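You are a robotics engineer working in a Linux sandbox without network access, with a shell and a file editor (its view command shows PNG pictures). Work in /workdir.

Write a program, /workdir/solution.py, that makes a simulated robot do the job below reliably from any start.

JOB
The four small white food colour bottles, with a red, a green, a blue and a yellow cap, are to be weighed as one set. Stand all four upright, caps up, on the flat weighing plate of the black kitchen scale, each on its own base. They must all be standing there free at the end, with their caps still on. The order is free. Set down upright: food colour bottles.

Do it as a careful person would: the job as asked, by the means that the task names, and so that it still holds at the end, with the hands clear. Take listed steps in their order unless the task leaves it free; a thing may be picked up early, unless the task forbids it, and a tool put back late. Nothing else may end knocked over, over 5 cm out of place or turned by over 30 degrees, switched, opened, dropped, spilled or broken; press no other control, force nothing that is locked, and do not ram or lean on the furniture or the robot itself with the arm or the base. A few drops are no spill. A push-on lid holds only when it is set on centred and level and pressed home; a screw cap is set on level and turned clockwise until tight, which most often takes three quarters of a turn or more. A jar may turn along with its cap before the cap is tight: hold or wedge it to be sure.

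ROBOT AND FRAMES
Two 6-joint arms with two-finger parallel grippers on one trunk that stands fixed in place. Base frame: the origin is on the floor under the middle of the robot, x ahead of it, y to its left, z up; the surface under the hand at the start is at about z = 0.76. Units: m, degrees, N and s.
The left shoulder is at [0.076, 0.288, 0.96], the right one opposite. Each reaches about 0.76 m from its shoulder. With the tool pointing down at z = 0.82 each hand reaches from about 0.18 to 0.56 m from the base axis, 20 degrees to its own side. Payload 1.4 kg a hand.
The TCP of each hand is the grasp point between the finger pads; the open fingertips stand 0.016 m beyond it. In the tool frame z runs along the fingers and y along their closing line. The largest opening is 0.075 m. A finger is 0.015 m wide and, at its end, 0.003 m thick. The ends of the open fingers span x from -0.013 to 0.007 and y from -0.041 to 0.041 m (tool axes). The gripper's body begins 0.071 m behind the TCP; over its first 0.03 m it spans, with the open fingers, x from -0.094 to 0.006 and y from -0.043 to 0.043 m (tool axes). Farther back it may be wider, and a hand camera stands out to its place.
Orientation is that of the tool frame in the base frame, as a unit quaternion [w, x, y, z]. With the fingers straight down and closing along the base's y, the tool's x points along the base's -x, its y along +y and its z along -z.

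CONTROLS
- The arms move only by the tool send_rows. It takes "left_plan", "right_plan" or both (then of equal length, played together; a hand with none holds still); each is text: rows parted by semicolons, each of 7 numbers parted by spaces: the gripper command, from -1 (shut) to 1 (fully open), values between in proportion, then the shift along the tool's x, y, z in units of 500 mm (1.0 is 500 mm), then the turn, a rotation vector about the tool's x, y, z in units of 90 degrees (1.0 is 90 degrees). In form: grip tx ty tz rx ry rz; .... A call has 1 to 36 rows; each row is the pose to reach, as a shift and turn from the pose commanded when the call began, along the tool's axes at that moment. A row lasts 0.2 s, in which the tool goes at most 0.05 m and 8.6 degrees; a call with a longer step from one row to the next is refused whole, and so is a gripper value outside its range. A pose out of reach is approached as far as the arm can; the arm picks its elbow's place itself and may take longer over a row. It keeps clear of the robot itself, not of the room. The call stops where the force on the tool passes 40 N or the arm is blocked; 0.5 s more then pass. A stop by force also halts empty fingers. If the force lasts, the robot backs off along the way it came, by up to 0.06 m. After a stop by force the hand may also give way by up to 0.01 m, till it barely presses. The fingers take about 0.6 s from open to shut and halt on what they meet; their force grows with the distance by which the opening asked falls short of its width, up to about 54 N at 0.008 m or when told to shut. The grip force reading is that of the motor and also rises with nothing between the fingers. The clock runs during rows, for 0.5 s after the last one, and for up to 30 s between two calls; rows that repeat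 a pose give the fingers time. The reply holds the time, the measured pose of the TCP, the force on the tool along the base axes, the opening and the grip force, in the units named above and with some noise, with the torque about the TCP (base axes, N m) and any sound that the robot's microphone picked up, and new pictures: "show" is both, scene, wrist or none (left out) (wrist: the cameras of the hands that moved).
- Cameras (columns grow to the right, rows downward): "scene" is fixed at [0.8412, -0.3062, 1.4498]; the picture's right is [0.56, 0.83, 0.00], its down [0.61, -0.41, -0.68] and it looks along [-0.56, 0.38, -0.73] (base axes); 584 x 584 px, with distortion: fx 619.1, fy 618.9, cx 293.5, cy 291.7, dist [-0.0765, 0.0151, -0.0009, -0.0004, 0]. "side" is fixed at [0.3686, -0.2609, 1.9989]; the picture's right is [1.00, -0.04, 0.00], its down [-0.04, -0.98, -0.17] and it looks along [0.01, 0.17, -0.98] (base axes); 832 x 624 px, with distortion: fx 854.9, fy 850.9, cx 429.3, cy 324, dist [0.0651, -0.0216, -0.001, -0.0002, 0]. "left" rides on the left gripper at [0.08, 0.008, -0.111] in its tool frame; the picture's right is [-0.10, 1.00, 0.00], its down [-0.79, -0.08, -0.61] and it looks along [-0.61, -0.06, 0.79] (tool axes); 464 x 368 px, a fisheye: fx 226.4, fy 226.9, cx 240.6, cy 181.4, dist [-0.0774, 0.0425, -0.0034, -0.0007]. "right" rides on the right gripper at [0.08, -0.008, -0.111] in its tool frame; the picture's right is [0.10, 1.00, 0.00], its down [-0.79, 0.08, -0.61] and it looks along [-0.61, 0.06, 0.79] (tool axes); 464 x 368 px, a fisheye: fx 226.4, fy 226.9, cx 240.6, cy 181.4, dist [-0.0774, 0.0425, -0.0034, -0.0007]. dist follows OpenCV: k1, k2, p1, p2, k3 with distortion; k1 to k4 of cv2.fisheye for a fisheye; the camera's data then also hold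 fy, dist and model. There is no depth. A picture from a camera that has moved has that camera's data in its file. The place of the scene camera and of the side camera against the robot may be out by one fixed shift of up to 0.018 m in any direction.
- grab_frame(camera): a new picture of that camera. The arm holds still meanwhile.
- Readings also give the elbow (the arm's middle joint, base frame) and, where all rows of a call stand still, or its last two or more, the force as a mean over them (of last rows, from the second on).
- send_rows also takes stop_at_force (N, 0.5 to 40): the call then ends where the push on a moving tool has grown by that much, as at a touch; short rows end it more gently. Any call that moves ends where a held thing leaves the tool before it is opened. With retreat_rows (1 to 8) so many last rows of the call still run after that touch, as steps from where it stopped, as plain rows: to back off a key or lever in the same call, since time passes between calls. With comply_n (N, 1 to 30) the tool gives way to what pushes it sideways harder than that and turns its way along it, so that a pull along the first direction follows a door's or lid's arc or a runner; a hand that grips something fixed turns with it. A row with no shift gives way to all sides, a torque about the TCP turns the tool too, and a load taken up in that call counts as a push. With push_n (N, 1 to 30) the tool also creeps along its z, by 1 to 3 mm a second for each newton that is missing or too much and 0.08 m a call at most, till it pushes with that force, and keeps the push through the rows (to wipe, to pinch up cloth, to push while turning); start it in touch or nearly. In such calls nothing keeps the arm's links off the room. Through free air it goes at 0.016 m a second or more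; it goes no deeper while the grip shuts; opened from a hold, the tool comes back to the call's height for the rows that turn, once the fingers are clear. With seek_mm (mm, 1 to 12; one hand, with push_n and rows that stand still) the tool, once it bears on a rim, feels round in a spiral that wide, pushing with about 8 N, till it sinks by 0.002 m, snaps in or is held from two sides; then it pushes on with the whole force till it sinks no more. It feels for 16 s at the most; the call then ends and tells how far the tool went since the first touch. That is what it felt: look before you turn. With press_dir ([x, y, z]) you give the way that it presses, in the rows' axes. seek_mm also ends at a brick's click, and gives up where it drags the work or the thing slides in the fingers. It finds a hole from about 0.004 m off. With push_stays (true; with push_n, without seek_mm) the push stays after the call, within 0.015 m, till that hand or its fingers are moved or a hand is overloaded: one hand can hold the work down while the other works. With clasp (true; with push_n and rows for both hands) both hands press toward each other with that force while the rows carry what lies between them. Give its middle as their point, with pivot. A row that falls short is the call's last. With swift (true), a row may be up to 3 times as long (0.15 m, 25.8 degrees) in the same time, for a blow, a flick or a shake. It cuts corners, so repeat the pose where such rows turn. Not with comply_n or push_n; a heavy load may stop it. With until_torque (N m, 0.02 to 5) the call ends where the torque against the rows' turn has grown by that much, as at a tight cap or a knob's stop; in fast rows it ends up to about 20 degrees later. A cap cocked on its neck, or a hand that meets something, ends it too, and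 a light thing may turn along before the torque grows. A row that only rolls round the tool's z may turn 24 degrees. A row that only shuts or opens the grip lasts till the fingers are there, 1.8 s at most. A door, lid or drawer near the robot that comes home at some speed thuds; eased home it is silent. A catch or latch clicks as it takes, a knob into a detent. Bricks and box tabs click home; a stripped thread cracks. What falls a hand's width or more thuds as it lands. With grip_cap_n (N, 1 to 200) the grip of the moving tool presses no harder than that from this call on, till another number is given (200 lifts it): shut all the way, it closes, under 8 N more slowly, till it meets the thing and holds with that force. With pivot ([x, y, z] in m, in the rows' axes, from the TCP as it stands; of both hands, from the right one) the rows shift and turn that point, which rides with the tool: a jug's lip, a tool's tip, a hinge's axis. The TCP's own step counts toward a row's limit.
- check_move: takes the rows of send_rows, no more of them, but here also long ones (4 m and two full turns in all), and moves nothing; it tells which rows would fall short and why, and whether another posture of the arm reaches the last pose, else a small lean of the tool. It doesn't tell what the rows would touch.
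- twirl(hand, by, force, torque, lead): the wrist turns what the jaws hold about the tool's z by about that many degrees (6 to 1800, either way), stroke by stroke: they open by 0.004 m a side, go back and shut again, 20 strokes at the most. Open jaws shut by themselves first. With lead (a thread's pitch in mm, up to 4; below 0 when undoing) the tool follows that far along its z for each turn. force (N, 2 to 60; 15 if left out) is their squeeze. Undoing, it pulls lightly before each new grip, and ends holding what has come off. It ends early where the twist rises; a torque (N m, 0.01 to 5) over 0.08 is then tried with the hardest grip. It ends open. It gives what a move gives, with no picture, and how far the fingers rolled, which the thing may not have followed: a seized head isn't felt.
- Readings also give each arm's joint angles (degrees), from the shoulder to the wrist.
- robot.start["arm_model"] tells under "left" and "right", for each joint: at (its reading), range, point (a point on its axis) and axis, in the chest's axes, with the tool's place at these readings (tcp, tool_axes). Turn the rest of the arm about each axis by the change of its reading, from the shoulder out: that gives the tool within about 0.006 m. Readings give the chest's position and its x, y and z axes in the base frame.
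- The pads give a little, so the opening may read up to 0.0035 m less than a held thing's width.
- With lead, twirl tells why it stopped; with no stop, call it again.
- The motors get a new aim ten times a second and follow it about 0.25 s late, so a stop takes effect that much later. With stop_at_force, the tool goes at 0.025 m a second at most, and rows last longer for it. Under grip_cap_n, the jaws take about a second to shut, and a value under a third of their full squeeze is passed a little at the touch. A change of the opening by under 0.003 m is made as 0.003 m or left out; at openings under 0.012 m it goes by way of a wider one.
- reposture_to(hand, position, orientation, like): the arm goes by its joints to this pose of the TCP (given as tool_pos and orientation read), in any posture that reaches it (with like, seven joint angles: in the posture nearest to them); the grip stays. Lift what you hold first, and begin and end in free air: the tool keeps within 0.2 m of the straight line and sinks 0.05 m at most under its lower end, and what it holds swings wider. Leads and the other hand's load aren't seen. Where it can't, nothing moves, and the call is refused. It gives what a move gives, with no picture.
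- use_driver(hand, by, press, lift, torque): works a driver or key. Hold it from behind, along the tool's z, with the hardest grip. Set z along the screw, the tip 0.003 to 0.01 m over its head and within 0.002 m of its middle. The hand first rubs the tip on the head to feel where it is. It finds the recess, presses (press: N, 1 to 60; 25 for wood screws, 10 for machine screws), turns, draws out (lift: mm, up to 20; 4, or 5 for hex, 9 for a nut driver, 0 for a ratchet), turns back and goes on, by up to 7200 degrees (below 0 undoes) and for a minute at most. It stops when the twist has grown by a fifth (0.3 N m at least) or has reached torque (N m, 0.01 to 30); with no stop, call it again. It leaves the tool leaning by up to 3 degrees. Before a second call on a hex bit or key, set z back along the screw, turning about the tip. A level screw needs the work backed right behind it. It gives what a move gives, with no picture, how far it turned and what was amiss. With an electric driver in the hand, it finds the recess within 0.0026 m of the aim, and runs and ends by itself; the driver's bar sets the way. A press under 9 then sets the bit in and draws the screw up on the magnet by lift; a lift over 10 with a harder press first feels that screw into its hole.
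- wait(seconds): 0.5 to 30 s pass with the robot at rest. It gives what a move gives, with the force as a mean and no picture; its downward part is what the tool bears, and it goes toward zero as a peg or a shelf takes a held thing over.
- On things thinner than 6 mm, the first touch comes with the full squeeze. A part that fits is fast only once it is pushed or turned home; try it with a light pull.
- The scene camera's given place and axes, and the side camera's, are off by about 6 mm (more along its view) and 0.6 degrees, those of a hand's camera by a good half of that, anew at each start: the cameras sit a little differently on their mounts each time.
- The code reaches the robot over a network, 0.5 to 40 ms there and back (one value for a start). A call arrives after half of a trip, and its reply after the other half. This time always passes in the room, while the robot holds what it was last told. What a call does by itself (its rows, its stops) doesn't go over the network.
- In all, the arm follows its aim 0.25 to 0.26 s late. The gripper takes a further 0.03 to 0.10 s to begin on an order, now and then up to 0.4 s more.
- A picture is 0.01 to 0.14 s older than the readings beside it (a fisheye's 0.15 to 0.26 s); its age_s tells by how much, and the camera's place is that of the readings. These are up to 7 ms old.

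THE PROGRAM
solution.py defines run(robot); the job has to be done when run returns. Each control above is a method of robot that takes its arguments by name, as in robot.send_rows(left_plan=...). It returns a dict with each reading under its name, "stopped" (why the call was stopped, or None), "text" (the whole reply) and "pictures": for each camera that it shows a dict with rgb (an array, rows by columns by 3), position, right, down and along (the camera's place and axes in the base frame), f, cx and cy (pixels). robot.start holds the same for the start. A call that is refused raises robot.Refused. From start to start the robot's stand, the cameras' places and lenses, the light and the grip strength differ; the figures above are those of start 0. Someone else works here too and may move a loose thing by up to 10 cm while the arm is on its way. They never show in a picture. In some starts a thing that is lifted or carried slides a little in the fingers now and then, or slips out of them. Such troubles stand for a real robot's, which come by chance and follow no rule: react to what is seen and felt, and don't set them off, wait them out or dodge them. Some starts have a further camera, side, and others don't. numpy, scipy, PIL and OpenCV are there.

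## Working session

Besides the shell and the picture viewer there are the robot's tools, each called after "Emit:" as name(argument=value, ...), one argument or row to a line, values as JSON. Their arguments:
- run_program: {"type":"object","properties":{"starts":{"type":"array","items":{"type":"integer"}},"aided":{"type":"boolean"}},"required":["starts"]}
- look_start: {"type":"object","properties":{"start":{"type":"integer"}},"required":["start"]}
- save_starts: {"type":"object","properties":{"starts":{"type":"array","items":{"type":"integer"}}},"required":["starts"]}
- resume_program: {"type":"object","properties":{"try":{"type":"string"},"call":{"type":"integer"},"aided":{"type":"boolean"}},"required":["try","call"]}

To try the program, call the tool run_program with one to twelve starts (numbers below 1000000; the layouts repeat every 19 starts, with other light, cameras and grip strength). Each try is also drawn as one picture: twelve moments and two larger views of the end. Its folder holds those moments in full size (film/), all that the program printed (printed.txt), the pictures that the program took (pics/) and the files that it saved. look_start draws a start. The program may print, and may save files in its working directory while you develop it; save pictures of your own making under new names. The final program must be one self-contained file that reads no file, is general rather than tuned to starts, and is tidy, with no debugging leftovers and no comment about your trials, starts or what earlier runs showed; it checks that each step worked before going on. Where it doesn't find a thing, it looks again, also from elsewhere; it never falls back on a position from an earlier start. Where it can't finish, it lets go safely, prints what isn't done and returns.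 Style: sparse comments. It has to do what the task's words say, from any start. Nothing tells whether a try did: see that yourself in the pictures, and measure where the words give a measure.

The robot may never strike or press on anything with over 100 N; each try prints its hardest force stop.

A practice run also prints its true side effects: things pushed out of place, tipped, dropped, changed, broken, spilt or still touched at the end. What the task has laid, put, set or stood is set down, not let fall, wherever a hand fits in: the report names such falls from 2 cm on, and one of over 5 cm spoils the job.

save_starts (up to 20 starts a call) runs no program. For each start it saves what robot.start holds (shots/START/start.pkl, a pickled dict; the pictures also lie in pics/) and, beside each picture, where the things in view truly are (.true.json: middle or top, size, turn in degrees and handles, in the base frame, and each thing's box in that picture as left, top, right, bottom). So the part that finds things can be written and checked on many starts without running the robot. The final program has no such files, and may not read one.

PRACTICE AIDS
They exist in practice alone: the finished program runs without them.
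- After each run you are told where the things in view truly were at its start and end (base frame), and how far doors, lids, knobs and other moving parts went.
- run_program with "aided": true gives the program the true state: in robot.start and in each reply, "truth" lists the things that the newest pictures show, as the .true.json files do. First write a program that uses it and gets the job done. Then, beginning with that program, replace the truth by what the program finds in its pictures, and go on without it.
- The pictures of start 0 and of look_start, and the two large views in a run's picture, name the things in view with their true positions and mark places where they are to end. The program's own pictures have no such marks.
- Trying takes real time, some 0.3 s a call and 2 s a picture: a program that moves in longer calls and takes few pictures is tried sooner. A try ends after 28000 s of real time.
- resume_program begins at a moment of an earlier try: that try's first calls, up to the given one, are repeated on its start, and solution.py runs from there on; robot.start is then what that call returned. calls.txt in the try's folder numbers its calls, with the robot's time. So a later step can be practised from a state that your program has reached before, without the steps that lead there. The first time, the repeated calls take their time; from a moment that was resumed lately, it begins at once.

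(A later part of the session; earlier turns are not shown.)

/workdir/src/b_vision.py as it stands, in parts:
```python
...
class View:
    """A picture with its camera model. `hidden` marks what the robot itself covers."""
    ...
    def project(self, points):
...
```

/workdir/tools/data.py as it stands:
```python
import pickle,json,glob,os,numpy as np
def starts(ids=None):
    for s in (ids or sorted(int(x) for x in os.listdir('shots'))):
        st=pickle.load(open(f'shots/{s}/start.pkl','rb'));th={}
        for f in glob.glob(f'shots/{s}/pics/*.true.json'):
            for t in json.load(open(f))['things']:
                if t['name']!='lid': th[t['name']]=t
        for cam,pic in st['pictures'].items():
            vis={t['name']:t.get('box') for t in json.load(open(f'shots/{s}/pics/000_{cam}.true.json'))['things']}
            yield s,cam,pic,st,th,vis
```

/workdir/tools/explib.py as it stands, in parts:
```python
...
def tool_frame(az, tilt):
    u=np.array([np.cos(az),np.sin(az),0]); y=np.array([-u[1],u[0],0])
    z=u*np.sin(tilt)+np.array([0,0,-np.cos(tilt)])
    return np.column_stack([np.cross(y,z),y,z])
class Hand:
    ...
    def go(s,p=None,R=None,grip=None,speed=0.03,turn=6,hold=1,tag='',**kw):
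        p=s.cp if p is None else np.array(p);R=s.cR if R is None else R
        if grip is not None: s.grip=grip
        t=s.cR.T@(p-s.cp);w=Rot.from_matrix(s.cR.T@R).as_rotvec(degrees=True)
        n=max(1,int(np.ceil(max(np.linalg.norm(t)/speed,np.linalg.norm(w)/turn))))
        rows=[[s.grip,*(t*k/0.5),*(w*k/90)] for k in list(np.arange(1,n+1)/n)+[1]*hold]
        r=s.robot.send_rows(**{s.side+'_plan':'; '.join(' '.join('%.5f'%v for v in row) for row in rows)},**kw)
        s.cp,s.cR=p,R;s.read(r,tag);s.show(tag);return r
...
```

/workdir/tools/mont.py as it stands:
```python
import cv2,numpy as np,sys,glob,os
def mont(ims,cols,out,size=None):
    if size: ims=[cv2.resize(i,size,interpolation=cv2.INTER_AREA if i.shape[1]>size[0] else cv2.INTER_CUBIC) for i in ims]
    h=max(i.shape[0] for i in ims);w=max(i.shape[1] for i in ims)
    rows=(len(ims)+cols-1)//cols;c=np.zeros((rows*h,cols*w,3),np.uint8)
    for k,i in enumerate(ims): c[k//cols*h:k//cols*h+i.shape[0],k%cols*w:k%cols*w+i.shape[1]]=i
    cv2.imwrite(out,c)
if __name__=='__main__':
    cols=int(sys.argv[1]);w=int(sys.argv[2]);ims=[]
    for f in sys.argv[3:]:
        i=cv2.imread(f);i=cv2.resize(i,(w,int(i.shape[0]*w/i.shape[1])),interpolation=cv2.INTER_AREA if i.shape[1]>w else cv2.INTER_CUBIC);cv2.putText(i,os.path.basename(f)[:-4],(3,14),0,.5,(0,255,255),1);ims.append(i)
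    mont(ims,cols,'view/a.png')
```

View /workdir/start0/pics/000_scene.png

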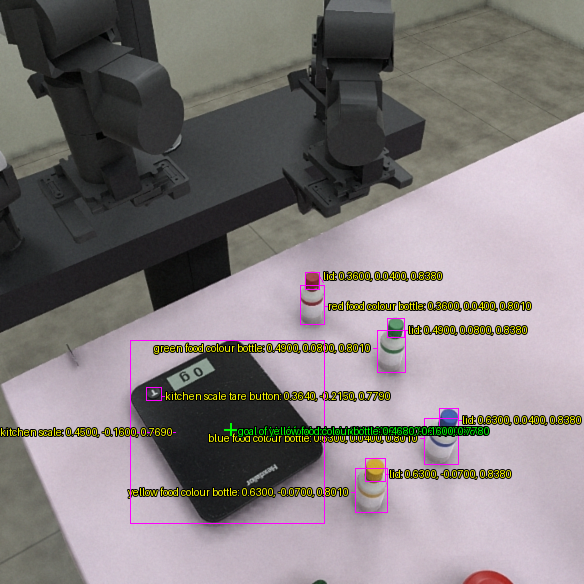

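```bash
cd /workdir && python3 tools/tv4.py 2>&1 | cut -c1-330; cat tools/tv2.py; ls runs/004_start2/pics | head -50
```

```text
0 y pre [-3.7 -9.5  5.7] lean[0.5 0.2] s0.87 pre2 [-3.6 -6.6  7. ] lean[-0.7  0.3] s1.00 at [-4.6 -3.6  5.8] lean[-0.3  0.2] s0.98 |shut [-8.3  1.2  5. ] rot-1/0 y-0.4 s0.55 |lift [-8.5  0.3  7.4] rot2/2 y-0.3 s0.61 |low [-2.5 -4.4  4.3] rot-1/0 y-5.1 s1.00
0 r pre [ 5.  -8.5  8.4] lean[0.3 3.3] s0.87 pre2 [ 2.2 -7.7 11.1] lean[-0.1  1.5] s0.93 at [ 1.3 -2.7  8.5] lean[1.6 3.9] s1.00 |shut [-1.5 -6.6 11.4] rot2/0 y-5.5 s0.77 |lift [-0.8 -5.8 12.4] rot4/2 y-5.3 s0.90 |low [-4.4 -6.   7.6] rot7/2 y-5.5 s0.92

1 y pre [10.4 16.9  3.2] lean[1.6 0.8] s0.80 pre2 [ 5.4 14.6  6. ] lean[ 0.5 -0.5] s0.91 |lift [10. 16.  0.] rot-7/2 y2.5 s1.00 |low [11.7  7.6 -1.2] rot-7/1 y2.2 s0.92
1 b pre [ 8.1 22.6 11.9] lean[0.4 0.1] s0.83 pre2 [ 1.5 18.6 11.6] lean[-0.  -0.9] s0.87 |lift [-2.9 14.1 11.9] rot2/2 y1.7 s0.67 |low [-0.2  9.3  7.2] rot3/1 y1.8 s0.67
1 g pre [ 0.6 27.9  5.5] lean[ 0.7 -0.4] s0.82 pre2 [-3.5 21.9  8.3] lean[ 0.7 -1.1] s0.81 |lift [ 1.  24.   1.9] rot-7/2 y2.8 s0.98 |low [11.5 10.2 -1.5] rot-7/2 y3.4 s0.92
1 r pre [-4.2 32.2  3.2] lean[1.2 1.7] s0.88 pre2 [-6.2 25.6  7.5] lean[1.  0.5] s0.90 |lift [-3.7 26.9  2.8] rot-8/2 y2.5 s0.99 |low [ 8.4 16.6 -0.6] rot-8/1 y2.5 s1.00

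2 y pre [-1.3 -5.3 -5.5] lean[2.5 1.4] s0.86 pre2 [ 0.6 -4.4 -4.1] lean[1.7 0.4] s0.91 |lift [ 2.8 -4.3 -0.8] rot5/3 y-1.1 s0.72 |low [ 2.8 -4.9 -5. ] rot7/0 y-1.4 s0.87
2 b pre [ 0.8 -6.6 -6. ] lean[1.3 1.3] s0.88 pre2 [ 3.3 -4.9 -4.9] lean[0.7 0.9] s1.00 |lift [ 5.4 -5.5 -2.1] rot4/2 y-1.3 s1.00 |low [ 8.7 -2.6 -8.6] rot6/0 y-0.8 s0.89
2 g pre [  1.2 -10.   -4.2] lean[2.4 2.4] s0.85 pre2 [ 3.3 -7.4 -3. ] lean[1.8 1.5] s0.85 |lift [  9.2   0.3 -11.6] rot-4/0 y0.1 s0.94 |low [ 13.1   1.9 -10.9] rot-3/0 y-0.2 s0.92
2 r pre [  3.2 -10.6  -6.5] lean[3.2 3.3] s0.88 pre2 [ 5.9 -9.7 -3.1] lean[2.2 3.3] s0.85 |lift [12.   0.4 -8.6] rot-1/2 y-0.2 s0.99 |low [ 11.7   0.9 -10.8] rot-1/0 y-0.7 s1.00

3 y pre [ 0.   4.1 -1.2] lean[ 2.7 -1.8] s0.77 pre2 [-1.3  0.8 -0.3] lean[ 0.2 -2.6] s0.98 |lift [-2.2 -2.4  2.5] rot1/2 y0.5 s0.82 |low [-2.5 -0.3 -1.5] rot2/2 y1.1 s0.92
3 b pre [-3.8  6.8  0.3] lean[ 0.8 -2.1] s0.83 pre2 [-1.2  2.   1.6] lean[-0.4 -4. ] s1.00 |lift [2.3 2.1 2.3] rot2/3 y0.4 s1.00 |low [-1.5 -0.7 -1.1] rot2/2 y-0.2 s0.99
3 g pre [-6.4  5.3 -2.1] lean[ 3.5 -0.3] s0.77 pre2 [-4.4  1.8  1.7] lean[ 2.3 -1.6] s0.85 |lift [ 5.3  7.8 -7.4] rot-7/7 y1.4 s0.94
3 g pre [-7.3  5.7 -4.4] lean[ 3.5 -1.9] s0.78 pre2 [ 219.2   52.4 -132.4] lean[-57.2  -3.2] s0.22 |lift [ 57.8  10.9 132.1] rot-40/90 y-0.1 s0.00
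3 r pre [-7.4  1.7 -4.2] lean[4.2 2.1] s0.70 pre2 [-5.7  0.   0.3] lean[ 2.8 -1.6] s0.98 |lift [ 41.3  41.9 128.5] rot-7/90 y0.3 s0.01

6 y pre [-7.7  1.4  3. ] lean[ 2.2 -1.2] s0.77 pre2 [-6.9 -0.5  4.1] lean[ 0.4 -2.1] s0.97 |lift [-1.   1.1  2.2] rot-9/2 y1.7 s1.00
6 y pre [-7.  -1.1  5.4] lean[ 0.2 -1.4] s0.91 pre2 [-7.2 -2.2  4.8] lean[-0.7 -1.9] s1.00 |lift [-10.8  -3.7  -9.6] rot6/6 y1.3 s0.15 |low [ 10.4  -0.5 -15.4] rot-6/3 y-2.2 s0.24
6 b pre [-8.9  1.9  4.5] lean[-0.1 -2.9] s0.97 pre2 [-7.3 -0.3  4.2] lean[ 0.4 -2.7] s1.00 |lift [-14.6 -10.8 -30.2] rot-9/2 y-2.2 s0.23 |low [-10.8  -8.9 -36.5] rot-1/1 y-2.9 s0.11
6 g pre [-9.3  1.6  4.9] lean[ 2.3 -0.3] s0.76 pre2 [-8.7 -1.   6.8] lean[ 1.2 -2.1] s0.98 |lift [ -7.2  -7.8 -35.9] rot11/2 y0.4 s0.18 |low [-23.4  -6.4 -28.2] rot-12/2 y0.9 s0.23
6 r pre [-9.   2.5  0.4] lean[4.7 2.3] s0.79 pre2 [-8.9 -0.8  7. ] lean[2.3 0. ] s0.94 |lift [ 2.4  6.9 -5.5] rot18/2 y2.3 s0.04 |low [ -9.4  -2.8 -10.7] rot7/2 y1.2 s0.12
import sys,time;sys.path.insert(0,'tools')
exec(open('src/a_head.py').read()+open('src/b_vision.py').read())
from data import *
from mont import mont
def crop(v,b,label,n=150):
    c=v.project(b.at(0.06));size=v.focal[0]*0.11/norm(b.middle-v.eye);k=n/size
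    M=np.array([[k,0,n/2-k*c[0]],[0,k,n/2-k*c[1]]]);im=cv2.warpAffine(v.rgb[...,::-1].astype(np.uint8),M,(n,n),flags=cv2.INTER_CUBIC)
    for u in v.project(on_bottle(FREE_EDGES[0],b.foot,b.axis,v.eye)): cv2.circle(im,tuple(int(q) for q in M@[*u,1]),1,(255,255,0),-1)
    cv2.putText(im,label,(2,12),0,.4,(0,0,0),3);cv2.putText(im,label,(2,12),0,.4,(255,255,255),1);return im
if __name__=='__main__':
  B=[];G=[]
  for s,cam,pic,st,th,vis in starts(range(int(sys.argv[1]),int(sys.argv[2]))):
    v=View(pic,tcp=np.array(st[cam+'_tool_pos']) if cam in('left','right') else None)
    for c in HUES:
        name=c+' food colour bottle';t=np.array(th[name]['centre']);f=find_bottles(v,c)
        near=lambda b:np.linalg.norm(v.project(b.at(.078))-v.project(t+[0,0,.037]))<32
        for b in f:
            if not near(b): B.append((-b.score,len(B),crop(v,b,f'{s}{cam} {c[0]} {b.score:.2f}')))
        g=[b for b in f if near(b)]
        if g: G.append((g[0].score,len(G),crop(v,g[0],f'{s}{cam} {c[0]} {g[0].score:.2f}{"" if g[0].upright else "L"}')))
  G=sorted(G)
  mont([x[2] for x in sorted(B)[:48:2]]+[x[2] for x in G[:len(G)*2//3:len(G)//54][:36]],12,'view/a.png')
000_left.json
000_left.png
000_right.json
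000_right.png
000_scene.json
000_scene.png
000_side.json
000_side.png
004_right.json
004_right.png
006_right.json
006_right.png
011_right.json
011_right.png
014_right.json
014_right.png
022_right.json
022_right.png
024_right.json
024_right.png
029_right.json
029_right.png
032_right.json
032_right.png
040_right.json
040_right.png
042_right.json
042_right.png
047_right.json
047_right.png
051_right.json
051_right.png
058_right.json
058_right.png
060_right.json
060_right.png
066_right.json
066_right.png
069_right.json
069_right.png
077_scene.json
077_scene.png
078_side.json
078_side.png
```

View /workdir/view/a.png

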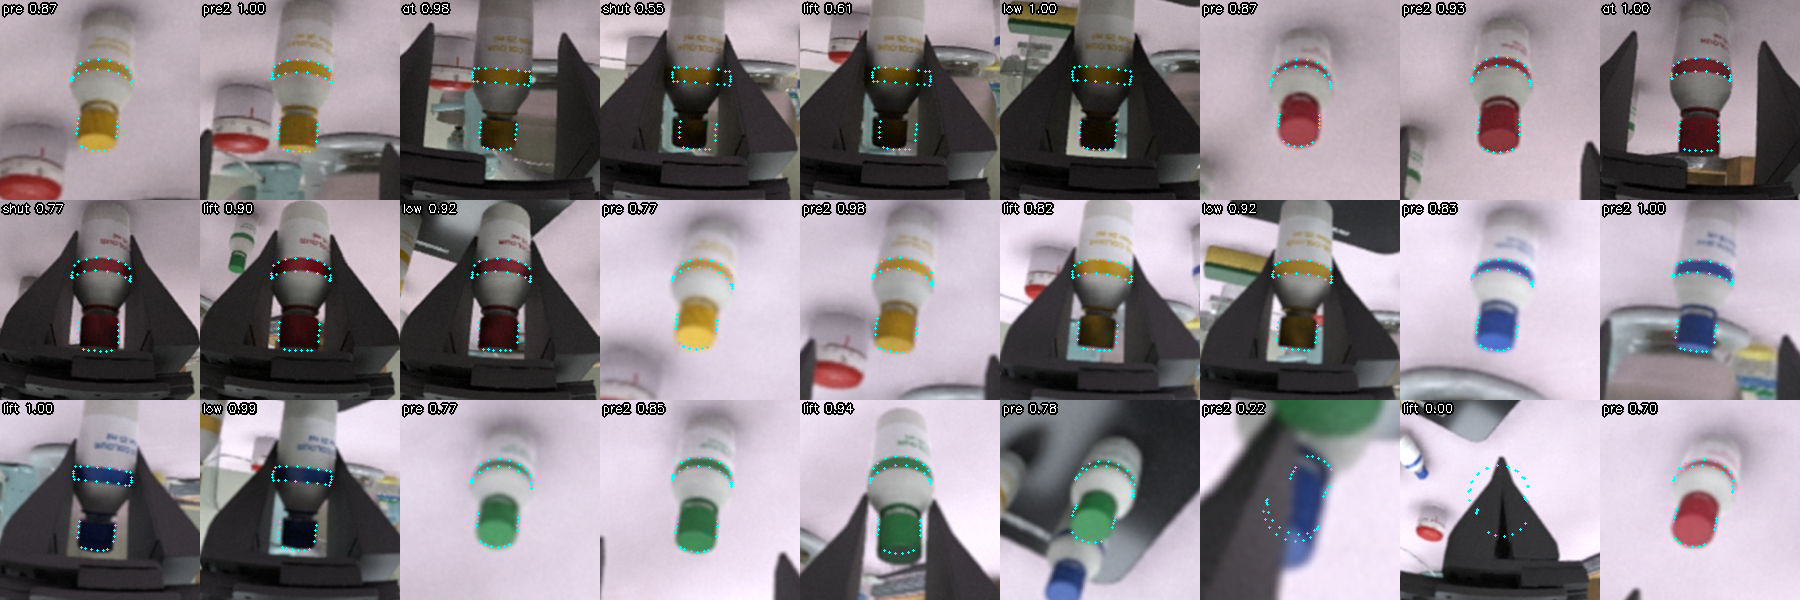

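```bash
cd /workdir && python3 - <<'E'
import pickle,numpy as np
st=pickle.load(open('shots/0/start.pkl','rb'))
m=st['arm_model']['right'];print(m['range'],m['at'])
for s in range(0,39,4):
    st=pickle.load(open(f'shots/{s}/start.pkl','rb'));print(s,st['left_tool_pos'],st['right_tool_pos'],st['left_orientation'])
E
cat > tools/exp3.py <<'E'
def run(robot):
    L=Hand(robot,'left');H=Hand(robot,'right')
    def show(tag):
        r=H.r;print(tag,'err',((H.p-H.cp)*1000).round(1),Rot.from_matrix(H.R@H.cR.T).as_rotvec(degrees=True).round(1),r['stopped'],[l[:260] for l in r['text'].split('\n') if not l.startswith(('left','right','chest','clock'))])
    H.show=show;L.show=lambda t:None
    L.go([0.24,0.33,1.02],tool_frame(0,.45))
    r=robot.check_move(right_plan='1 -0.8 0 0 0 0 0; 1 0 0 0 0 0 0');print({k:v for k,v in r.items() if k!='truth'})
    H.go([0.45,-0.3,0.95],tool_frame(0,0),tag='a')
    H.go([0.62,-0.3,0.95],tag='far')
    H.go([0.45,-0.3,0.95],tag='back')
    H.go([0.10,-0.1,0.95],tag='near')
    H.go([0.35,-0.2,0.95],tag='back')
    for tgt,az,t in (([0.55,0.0,0.92],.55,.65),([0.33,0.0,0.92],.8,.3)):
        H.go(tgt,tool_frame(az,t),tag='go')
        for i in range(3): H.go(H.cp+(np.array(tgt)-H.p),tag='');print('    left',((H.p-tgt)*1000).round(1))
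E
cat tools/explib.py tools/exp3.py > solution.py
```

```text
[[-148.0, 173.0], [-88.0, 118.0], [0.0, 0.0], [2.0, 175.0], [-88.0, 88.0], [2.0, 178.0], [-118.0, 118.0]] [23.55, 3.21, 0.0, 93.85, 82.82, 89.58, 23.57]
0 [0.3252, 0.0829, 0.9477] [0.2775, -0.1847, 1.0128] [0.004, -0.001, 1.0, 0.001]
4 [0.2712, 0.0389, 0.9482] [0.3111, -0.2411, 1.0172] [0.004, 0.003, 1.0, -0.001]
8 [0.3206, 0.0984, 0.9481] [0.343, -0.1965, 0.9478] [0.006, 0.002, 1.0, -0.001]
12 [0.3243, 0.0741, 0.9484] [0.3056, -0.2488, 1.0152] [-0.001, 0.003, 1.0, 0.004]
16 [0.3233, 0.0871, 0.9481] [0.3342, -0.2099, 0.9474] [0.004, 0.003, 1.0, 0.001]
20 [0.2624, 0.0746, 0.9975] [0.3049, -0.2516, 0.9678] [0.001, 0.002, 1.0, -0.002]
24 [0.311, 0.1174, 0.9471] [0.3028, -0.142, 1.0067] [-0.004, 0.002, 1.0, 0.006]
28 [0.257, 0.0959, 1.0095] [0.2952, -0.1554, 0.9785] [0.004, 0.0, 1.0, 0.001]
32 [0.3171, 0.106, 0.9479] [0.297, -0.1544, 0.9762] [0.003, 0.002, 1.0, 0.002]
36 [0.2608, 0.0842, 0.9939] [0.3532, -0.1776, 0.9476] [0.005, 0.001, 1.0, -0.001]
```

Emit:
run_program(
  starts=[0],
  aided=true,
)

```text
start 0: the program ran to its end; ended at 27 s after 15 calls; force stops 0; side effects: none; picture: runs/005_start0/film.png
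truly, at the start (base frame, m): red food colour bottle middle [0.36, 0.04, 0.801], turned -90.0 degrees; kitchen scale pan top [0.468, -0.16, 0.778], turned -90.0 degrees; green food colour bottle middle [0.49, 0.08, 0.801], turned -90.0 degrees; blue food colour bottle middle [0.63, 0.04, 0.801], turned -90.0 degrees; yellow food colour bottle middle [0.63, -0.07, 0.801], turned -90.0 degrees; lid middle [0.36, 0.04, 0.838], turned -90.0 degrees; lid middle [0.49, 0.08, 0.838], turned -90.0 degrees; kitchen scale tare button middle [0.364, -0.215, 0.779], slid to -0.0 (shut 0.0, open 0.002); kitchen scale middle [0.45, -0.16, 0.769], turned -90.0 degrees; lid middle [0.63, 0.04, 0.838], turned -90.0 degrees; lid middle [0.63, -0.07, 0.838], turned -90.0 degrees
truly, at the end (base frame, m): red food colour bottle middle [0.36, 0.04, 0.801], turned -90.0 degrees; kitchen scale pan top [0.468, -0.16, 0.778], turned -90.0 degrees; green food colour bottle middle [0.49, 0.08, 0.801], turned -90.0 degrees; blue food colour bottle middle [0.63, 0.04, 0.801], turned -90.0 degrees; yellow food colour bottle middle [0.63, -0.07, 0.801], turned -90.0 degrees; lid middle [0.36, 0.04, 0.838], turned -90.0 degrees; lid middle [0.49, 0.08, 0.838], turned -90.0 degrees; kitchen scale middle [0.45, -0.16, 0.769], turned -90.0 degrees; kitchen scale tare button middle [0.364, -0.215, 0.779], slid to -0.0 (shut 0.0, open 0.002); lid middle [0.63, 0.04, 0.838], turned -90.0 degrees; lid middle [0.63, -0.07, 0.838], turned -90.0 degrees
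truly, parts that move: kitchen scale tare button slides from 0 (shut) to 2 (open) mm: -0 at the start, -0 to -0 on the way, -0 at the end; dial turns from 0 (shut) to 355 (open) degrees: 0 at the start, 0 to 0 on the way, 0 at the end; white mixer planetary hub turns from 0 (shut) to 360 (open) degrees: -0 at the start, -0 to -0 on the way, -0 at the end
{'stopped': None, 'text': 'right hand would fall short: row 1, 2 (row 1: joint 4 at its end (1 is at the shoulder); short by 0.301 m and 0.0 degrees; another posture of the arm reaches the last pose)', 'right hand would fall short': 'row 1, 2 (row 1: joint 4 at its end (1 is at the shoulder); short by 0.301 m and 0.0 degrees; another posture of the arm reaches the last pose)', 'pictures': {}}
a err [-0.7  0.4  1.4] [ 0.  -0.5 -0.5] None []
far err [-140.3    0.9    1.3] [-0.1 -0.7  0. ] None []
back err [-140.2   -0.2   -1.8] [ 0.   0.2 -0.1] None []
near err [-125.5  -11.9   -5.2] [-0.5  0.   0.2] None []
back err [-127.8  -10.1   -3.7] [-0.3 -0.1 -0.2] None []
go err [-127.7  -11.1    0.2] [ 0.1  0.2 -0.2] None []
 err [-126.9   -8.     4.2] [ 0.2 -0.8 -0.6] None []
    left [0.8 3.1 4. ]
 err [-125.2   -7.2    4.9] [ 0.3 -0.7 -0.4] None []
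    left [1.7 0.8 0.7]
 err [-125.7   -8.    -0.4] [-0.2 -0.2 -0.4] None []
    left [-0.5 -0.8 -5.3]
go err [-124.2   -6.3   -4.5] [ 0.1 -0.1  0.2] None []
 err [-125.5   -9.7   -0.6] [ 0.  -0.9 -0.4] None []
    left [-1.3 -3.4  3.9]
 err [-126.6  -11.6   -1.2] [-0.3 -0.5 -0.3] None []
    left [-1.1 -1.9 -0.6]
 err [-125.7  -10.6   -0.2] [-0.  -0.8 -0.3] None []
    left [0.9 1.  1. ]
```

```bash
cd /workdir && cut -c1-250 runs/005_start0/calls.txt | head -8; ls runs/005_start0; cat > tools/exp3.py <<'E'
def run(robot):
    L=Hand(robot,'left');H=Hand(robot,'right')
    def show(tag):
        r=H.r;print(tag,'err',((H.p-H.cp)*1000).round(1),{k:v for k,v in r.items() if k not in robot.start and k!='text'})
    H.show=show;L.show=lambda t:None
    L.go([0.24,0.33,1.02],tool_frame(0,.45))
    H.go([0.45,-0.3,0.95],tool_frame(0,0),tag='a')
    H.go([0.62,-0.3,0.95],tag='far');print(H.r['text'])
    H.cp=H.p
    H.go([0.45,-0.3,0.95],tag='back')
    H.go([0.49,-0.3,0.95],tag='bit')
    H.go([0.45,-0.3,0.95],tag='back')
E
cat tools/explib.py tools/exp3.py > solution.py
```

```text
1 2.8 s send_rows
2 2.8 s check_move
3 5.2 s send_rows
4 6.3 s send_rows
5 8.3 s send_rows
6 11.7 s send_rows
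7 14.2 s send_rows
8 17.0 s send_rows
calls.txt
film
film.png
pics
printed.txt
solution.py
```

Emit:
run_program(
  starts=[0],
  aided=true,
)

```text
start 0: the program ran to its end; ended at 9 s after 6 calls; force stops 0; side effects: none; picture: runs/006_start0/film.png
truly, at the start (base frame, m): red food colour bottle middle [0.36, 0.04, 0.801], turned -90.0 degrees; kitchen scale pan top [0.468, -0.16, 0.778], turned -90.0 degrees; green food colour bottle middle [0.49, 0.08, 0.801], turned -90.0 degrees; blue food colour bottle middle [0.63, 0.04, 0.801], turned -90.0 degrees; yellow food colour bottle middle [0.63, -0.07, 0.801], turned -90.0 degrees; lid middle [0.36, 0.04, 0.838], turned -90.0 degrees; lid middle [0.49, 0.08, 0.838], turned -90.0 degrees; kitchen scale tare button middle [0.364, -0.215, 0.779], slid to -0.0 (shut 0.0, open 0.002); kitchen scale middle [0.45, -0.16, 0.769], turned -90.0 degrees; lid middle [0.63, 0.04, 0.838], turned -90.0 degrees; lid middle [0.63, -0.07, 0.838], turned -90.0 degrees
truly, at the end (base frame, m): red food colour bottle middle [0.36, 0.04, 0.801], turned -90.0 degrees; kitchen scale pan top [0.468, -0.16, 0.778], turned -90.0 degrees; green food colour bottle middle [0.49, 0.08, 0.801], turned -90.0 degrees; blue food colour bottle middle [0.63, 0.04, 0.801], turned -90.0 degrees; yellow food colour bottle middle [0.63, -0.07, 0.801], turned -90.0 degrees; kitchen scale tare button middle [0.364, -0.215, 0.779], slid to -0.0 (shut 0.0, open 0.002); kitchen scale middle [0.45, -0.16, 0.769], turned -90.0 degrees; lid middle [0.63, -0.07, 0.838], turned -90.0 degrees; sponge middle [0.71, -0.22, 0.776]; lid middle [0.36, 0.04, 0.838], turned -90.0 degrees; lid middle [0.49, 0.08, 0.838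], turned -90.0 degrees; lid middle [0.63, 0.04, 0.838], turned -90.0 degrees
truly, parts that move: kitchen scale tare button slides from 0 (shut) to 2 (open) mm: -0 at the start, -0 to -0 on the way, -0 at the end; dial turns from 0 (shut) to 355 (open) degrees: 0 at the start, 0 to 0 on the way, 0 at the end
a err [-0.7  0.6  1.4] {"right joints allow a turn about the tool's z of": [120.0, -120.0]}
far err [-141.1    0.4    1.9] {'right hand out of reach, approached as far as the arm can': 'row 2 (row 2: joint 4 at its end (1 is at the shoulder); short by 0.027 m and 0.0 degrees)', "right joints allow a turn about the tool's z of": [120.0, -120.0]}
clock: 6.1
left_tool_pos: [0.2428, 0.3307, 1.0218]
left_orientation: [0.227, 0.0, 0.974, 0.002]
left_contact_force: [1.2, 0.3, 1.6]
left_wrist_torque: [0.02, -0.03, 0.02]
left_width: 0.075
left_gripper_force: 0.1
left_joint angles: [-11.5, -32.5, 0.0, 119.2, 67.5, 85.1, -10.4]
left_elbow: [-0.0591, 0.2759, 1.1831]
right_tool_pos: [0.4789, -0.2996, 0.9519]
right_orientation: [0.004, 0.003, 1.0, 0.0]
right_contact_force: [-8.0, 1.2, -2.5]
right_wrist_torque: [0.01, -0.04, -0.02]
right_width: 0.075
right_gripper_force: 0.1
right_joint angles: [0.0, 47.3, 0.0, 44.2, 87.9, 90.0, 0.4]
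right_elbow: [0.274, -0.3, 1.1389]
right hand out of reach, approached as far as the arm can: row 2 (row 2: joint 4 at its end (1 is at the shoulder); short by 0.027 m and 0.0 degrees)
right joints allow a turn about the tool's z of: [120.0, -120.0]
chest position: [-0.0, 0.0, 0.9601]
chest axes: [[1.0, 0.0, 0.0], [0.0, 1.0, 0.0], [0.0, 0.0, 1.0]]
back err [ 1.7  0.2 -6. ] {"right joints allow a turn about the tool's z of": [120.0, -120.0]}
bit err [-7.1  0.2 -0.5] {'right hand out of reach, approached as far as the arm can': 'row 2 (row 2: joint 4 at its end (1 is at the shoulder); short by 0.007 m and 0.0 degrees)', "right joints allow a turn about the tool's z of": [120.0, -120.0]}
back err [-6.  -0.5 -7.7] {"right joints allow a turn about the tool's z of": [120.0, -120.0]}
```

```bash
cd /workdir && cat > tools/rect.py <<'E'
import sys;sys.path.insert(0,'tools')
from tv3 import *
ims=[]
for s,cam,pic,st,th,vis in starts([0,1,2]):
    if cam not in('scene','side'): continue
    v=View(pic);xs=np.arange(1.0,-0.05,-.0025);ys=np.arange(.6,-.6,-.0025)
    px=v.project(np.stack(np.meshgrid(xs,ys,[.76],indexing='ij'),-1)[:,:,0]).astype(np.float32)
    im=cv2.remap(v.rgb[...,::-1].astype(np.uint8),px[...,0],px[...,1],1)
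    for x in np.arange(0,1,.1): cv2.line(im,(0,int((1-x)/.0025)),(12,int((1-x)/.0025)),(0,255,255));cv2.putText(im,'%.1f'%x,(12,int((1-x)/.0025)),0,.4,(0,255,255))
    for y in np.arange(-.5,.6,.1): cv2.putText(im,'|%.1f'%y,(int((.6-y)/.0025),12),0,.4,(0,255,255))
    ims.append(im)
mont(ims[0::2]+ims[1::2],3,'view/a.png')
E
python3 tools/rect.py
```

```text
(no output)
```

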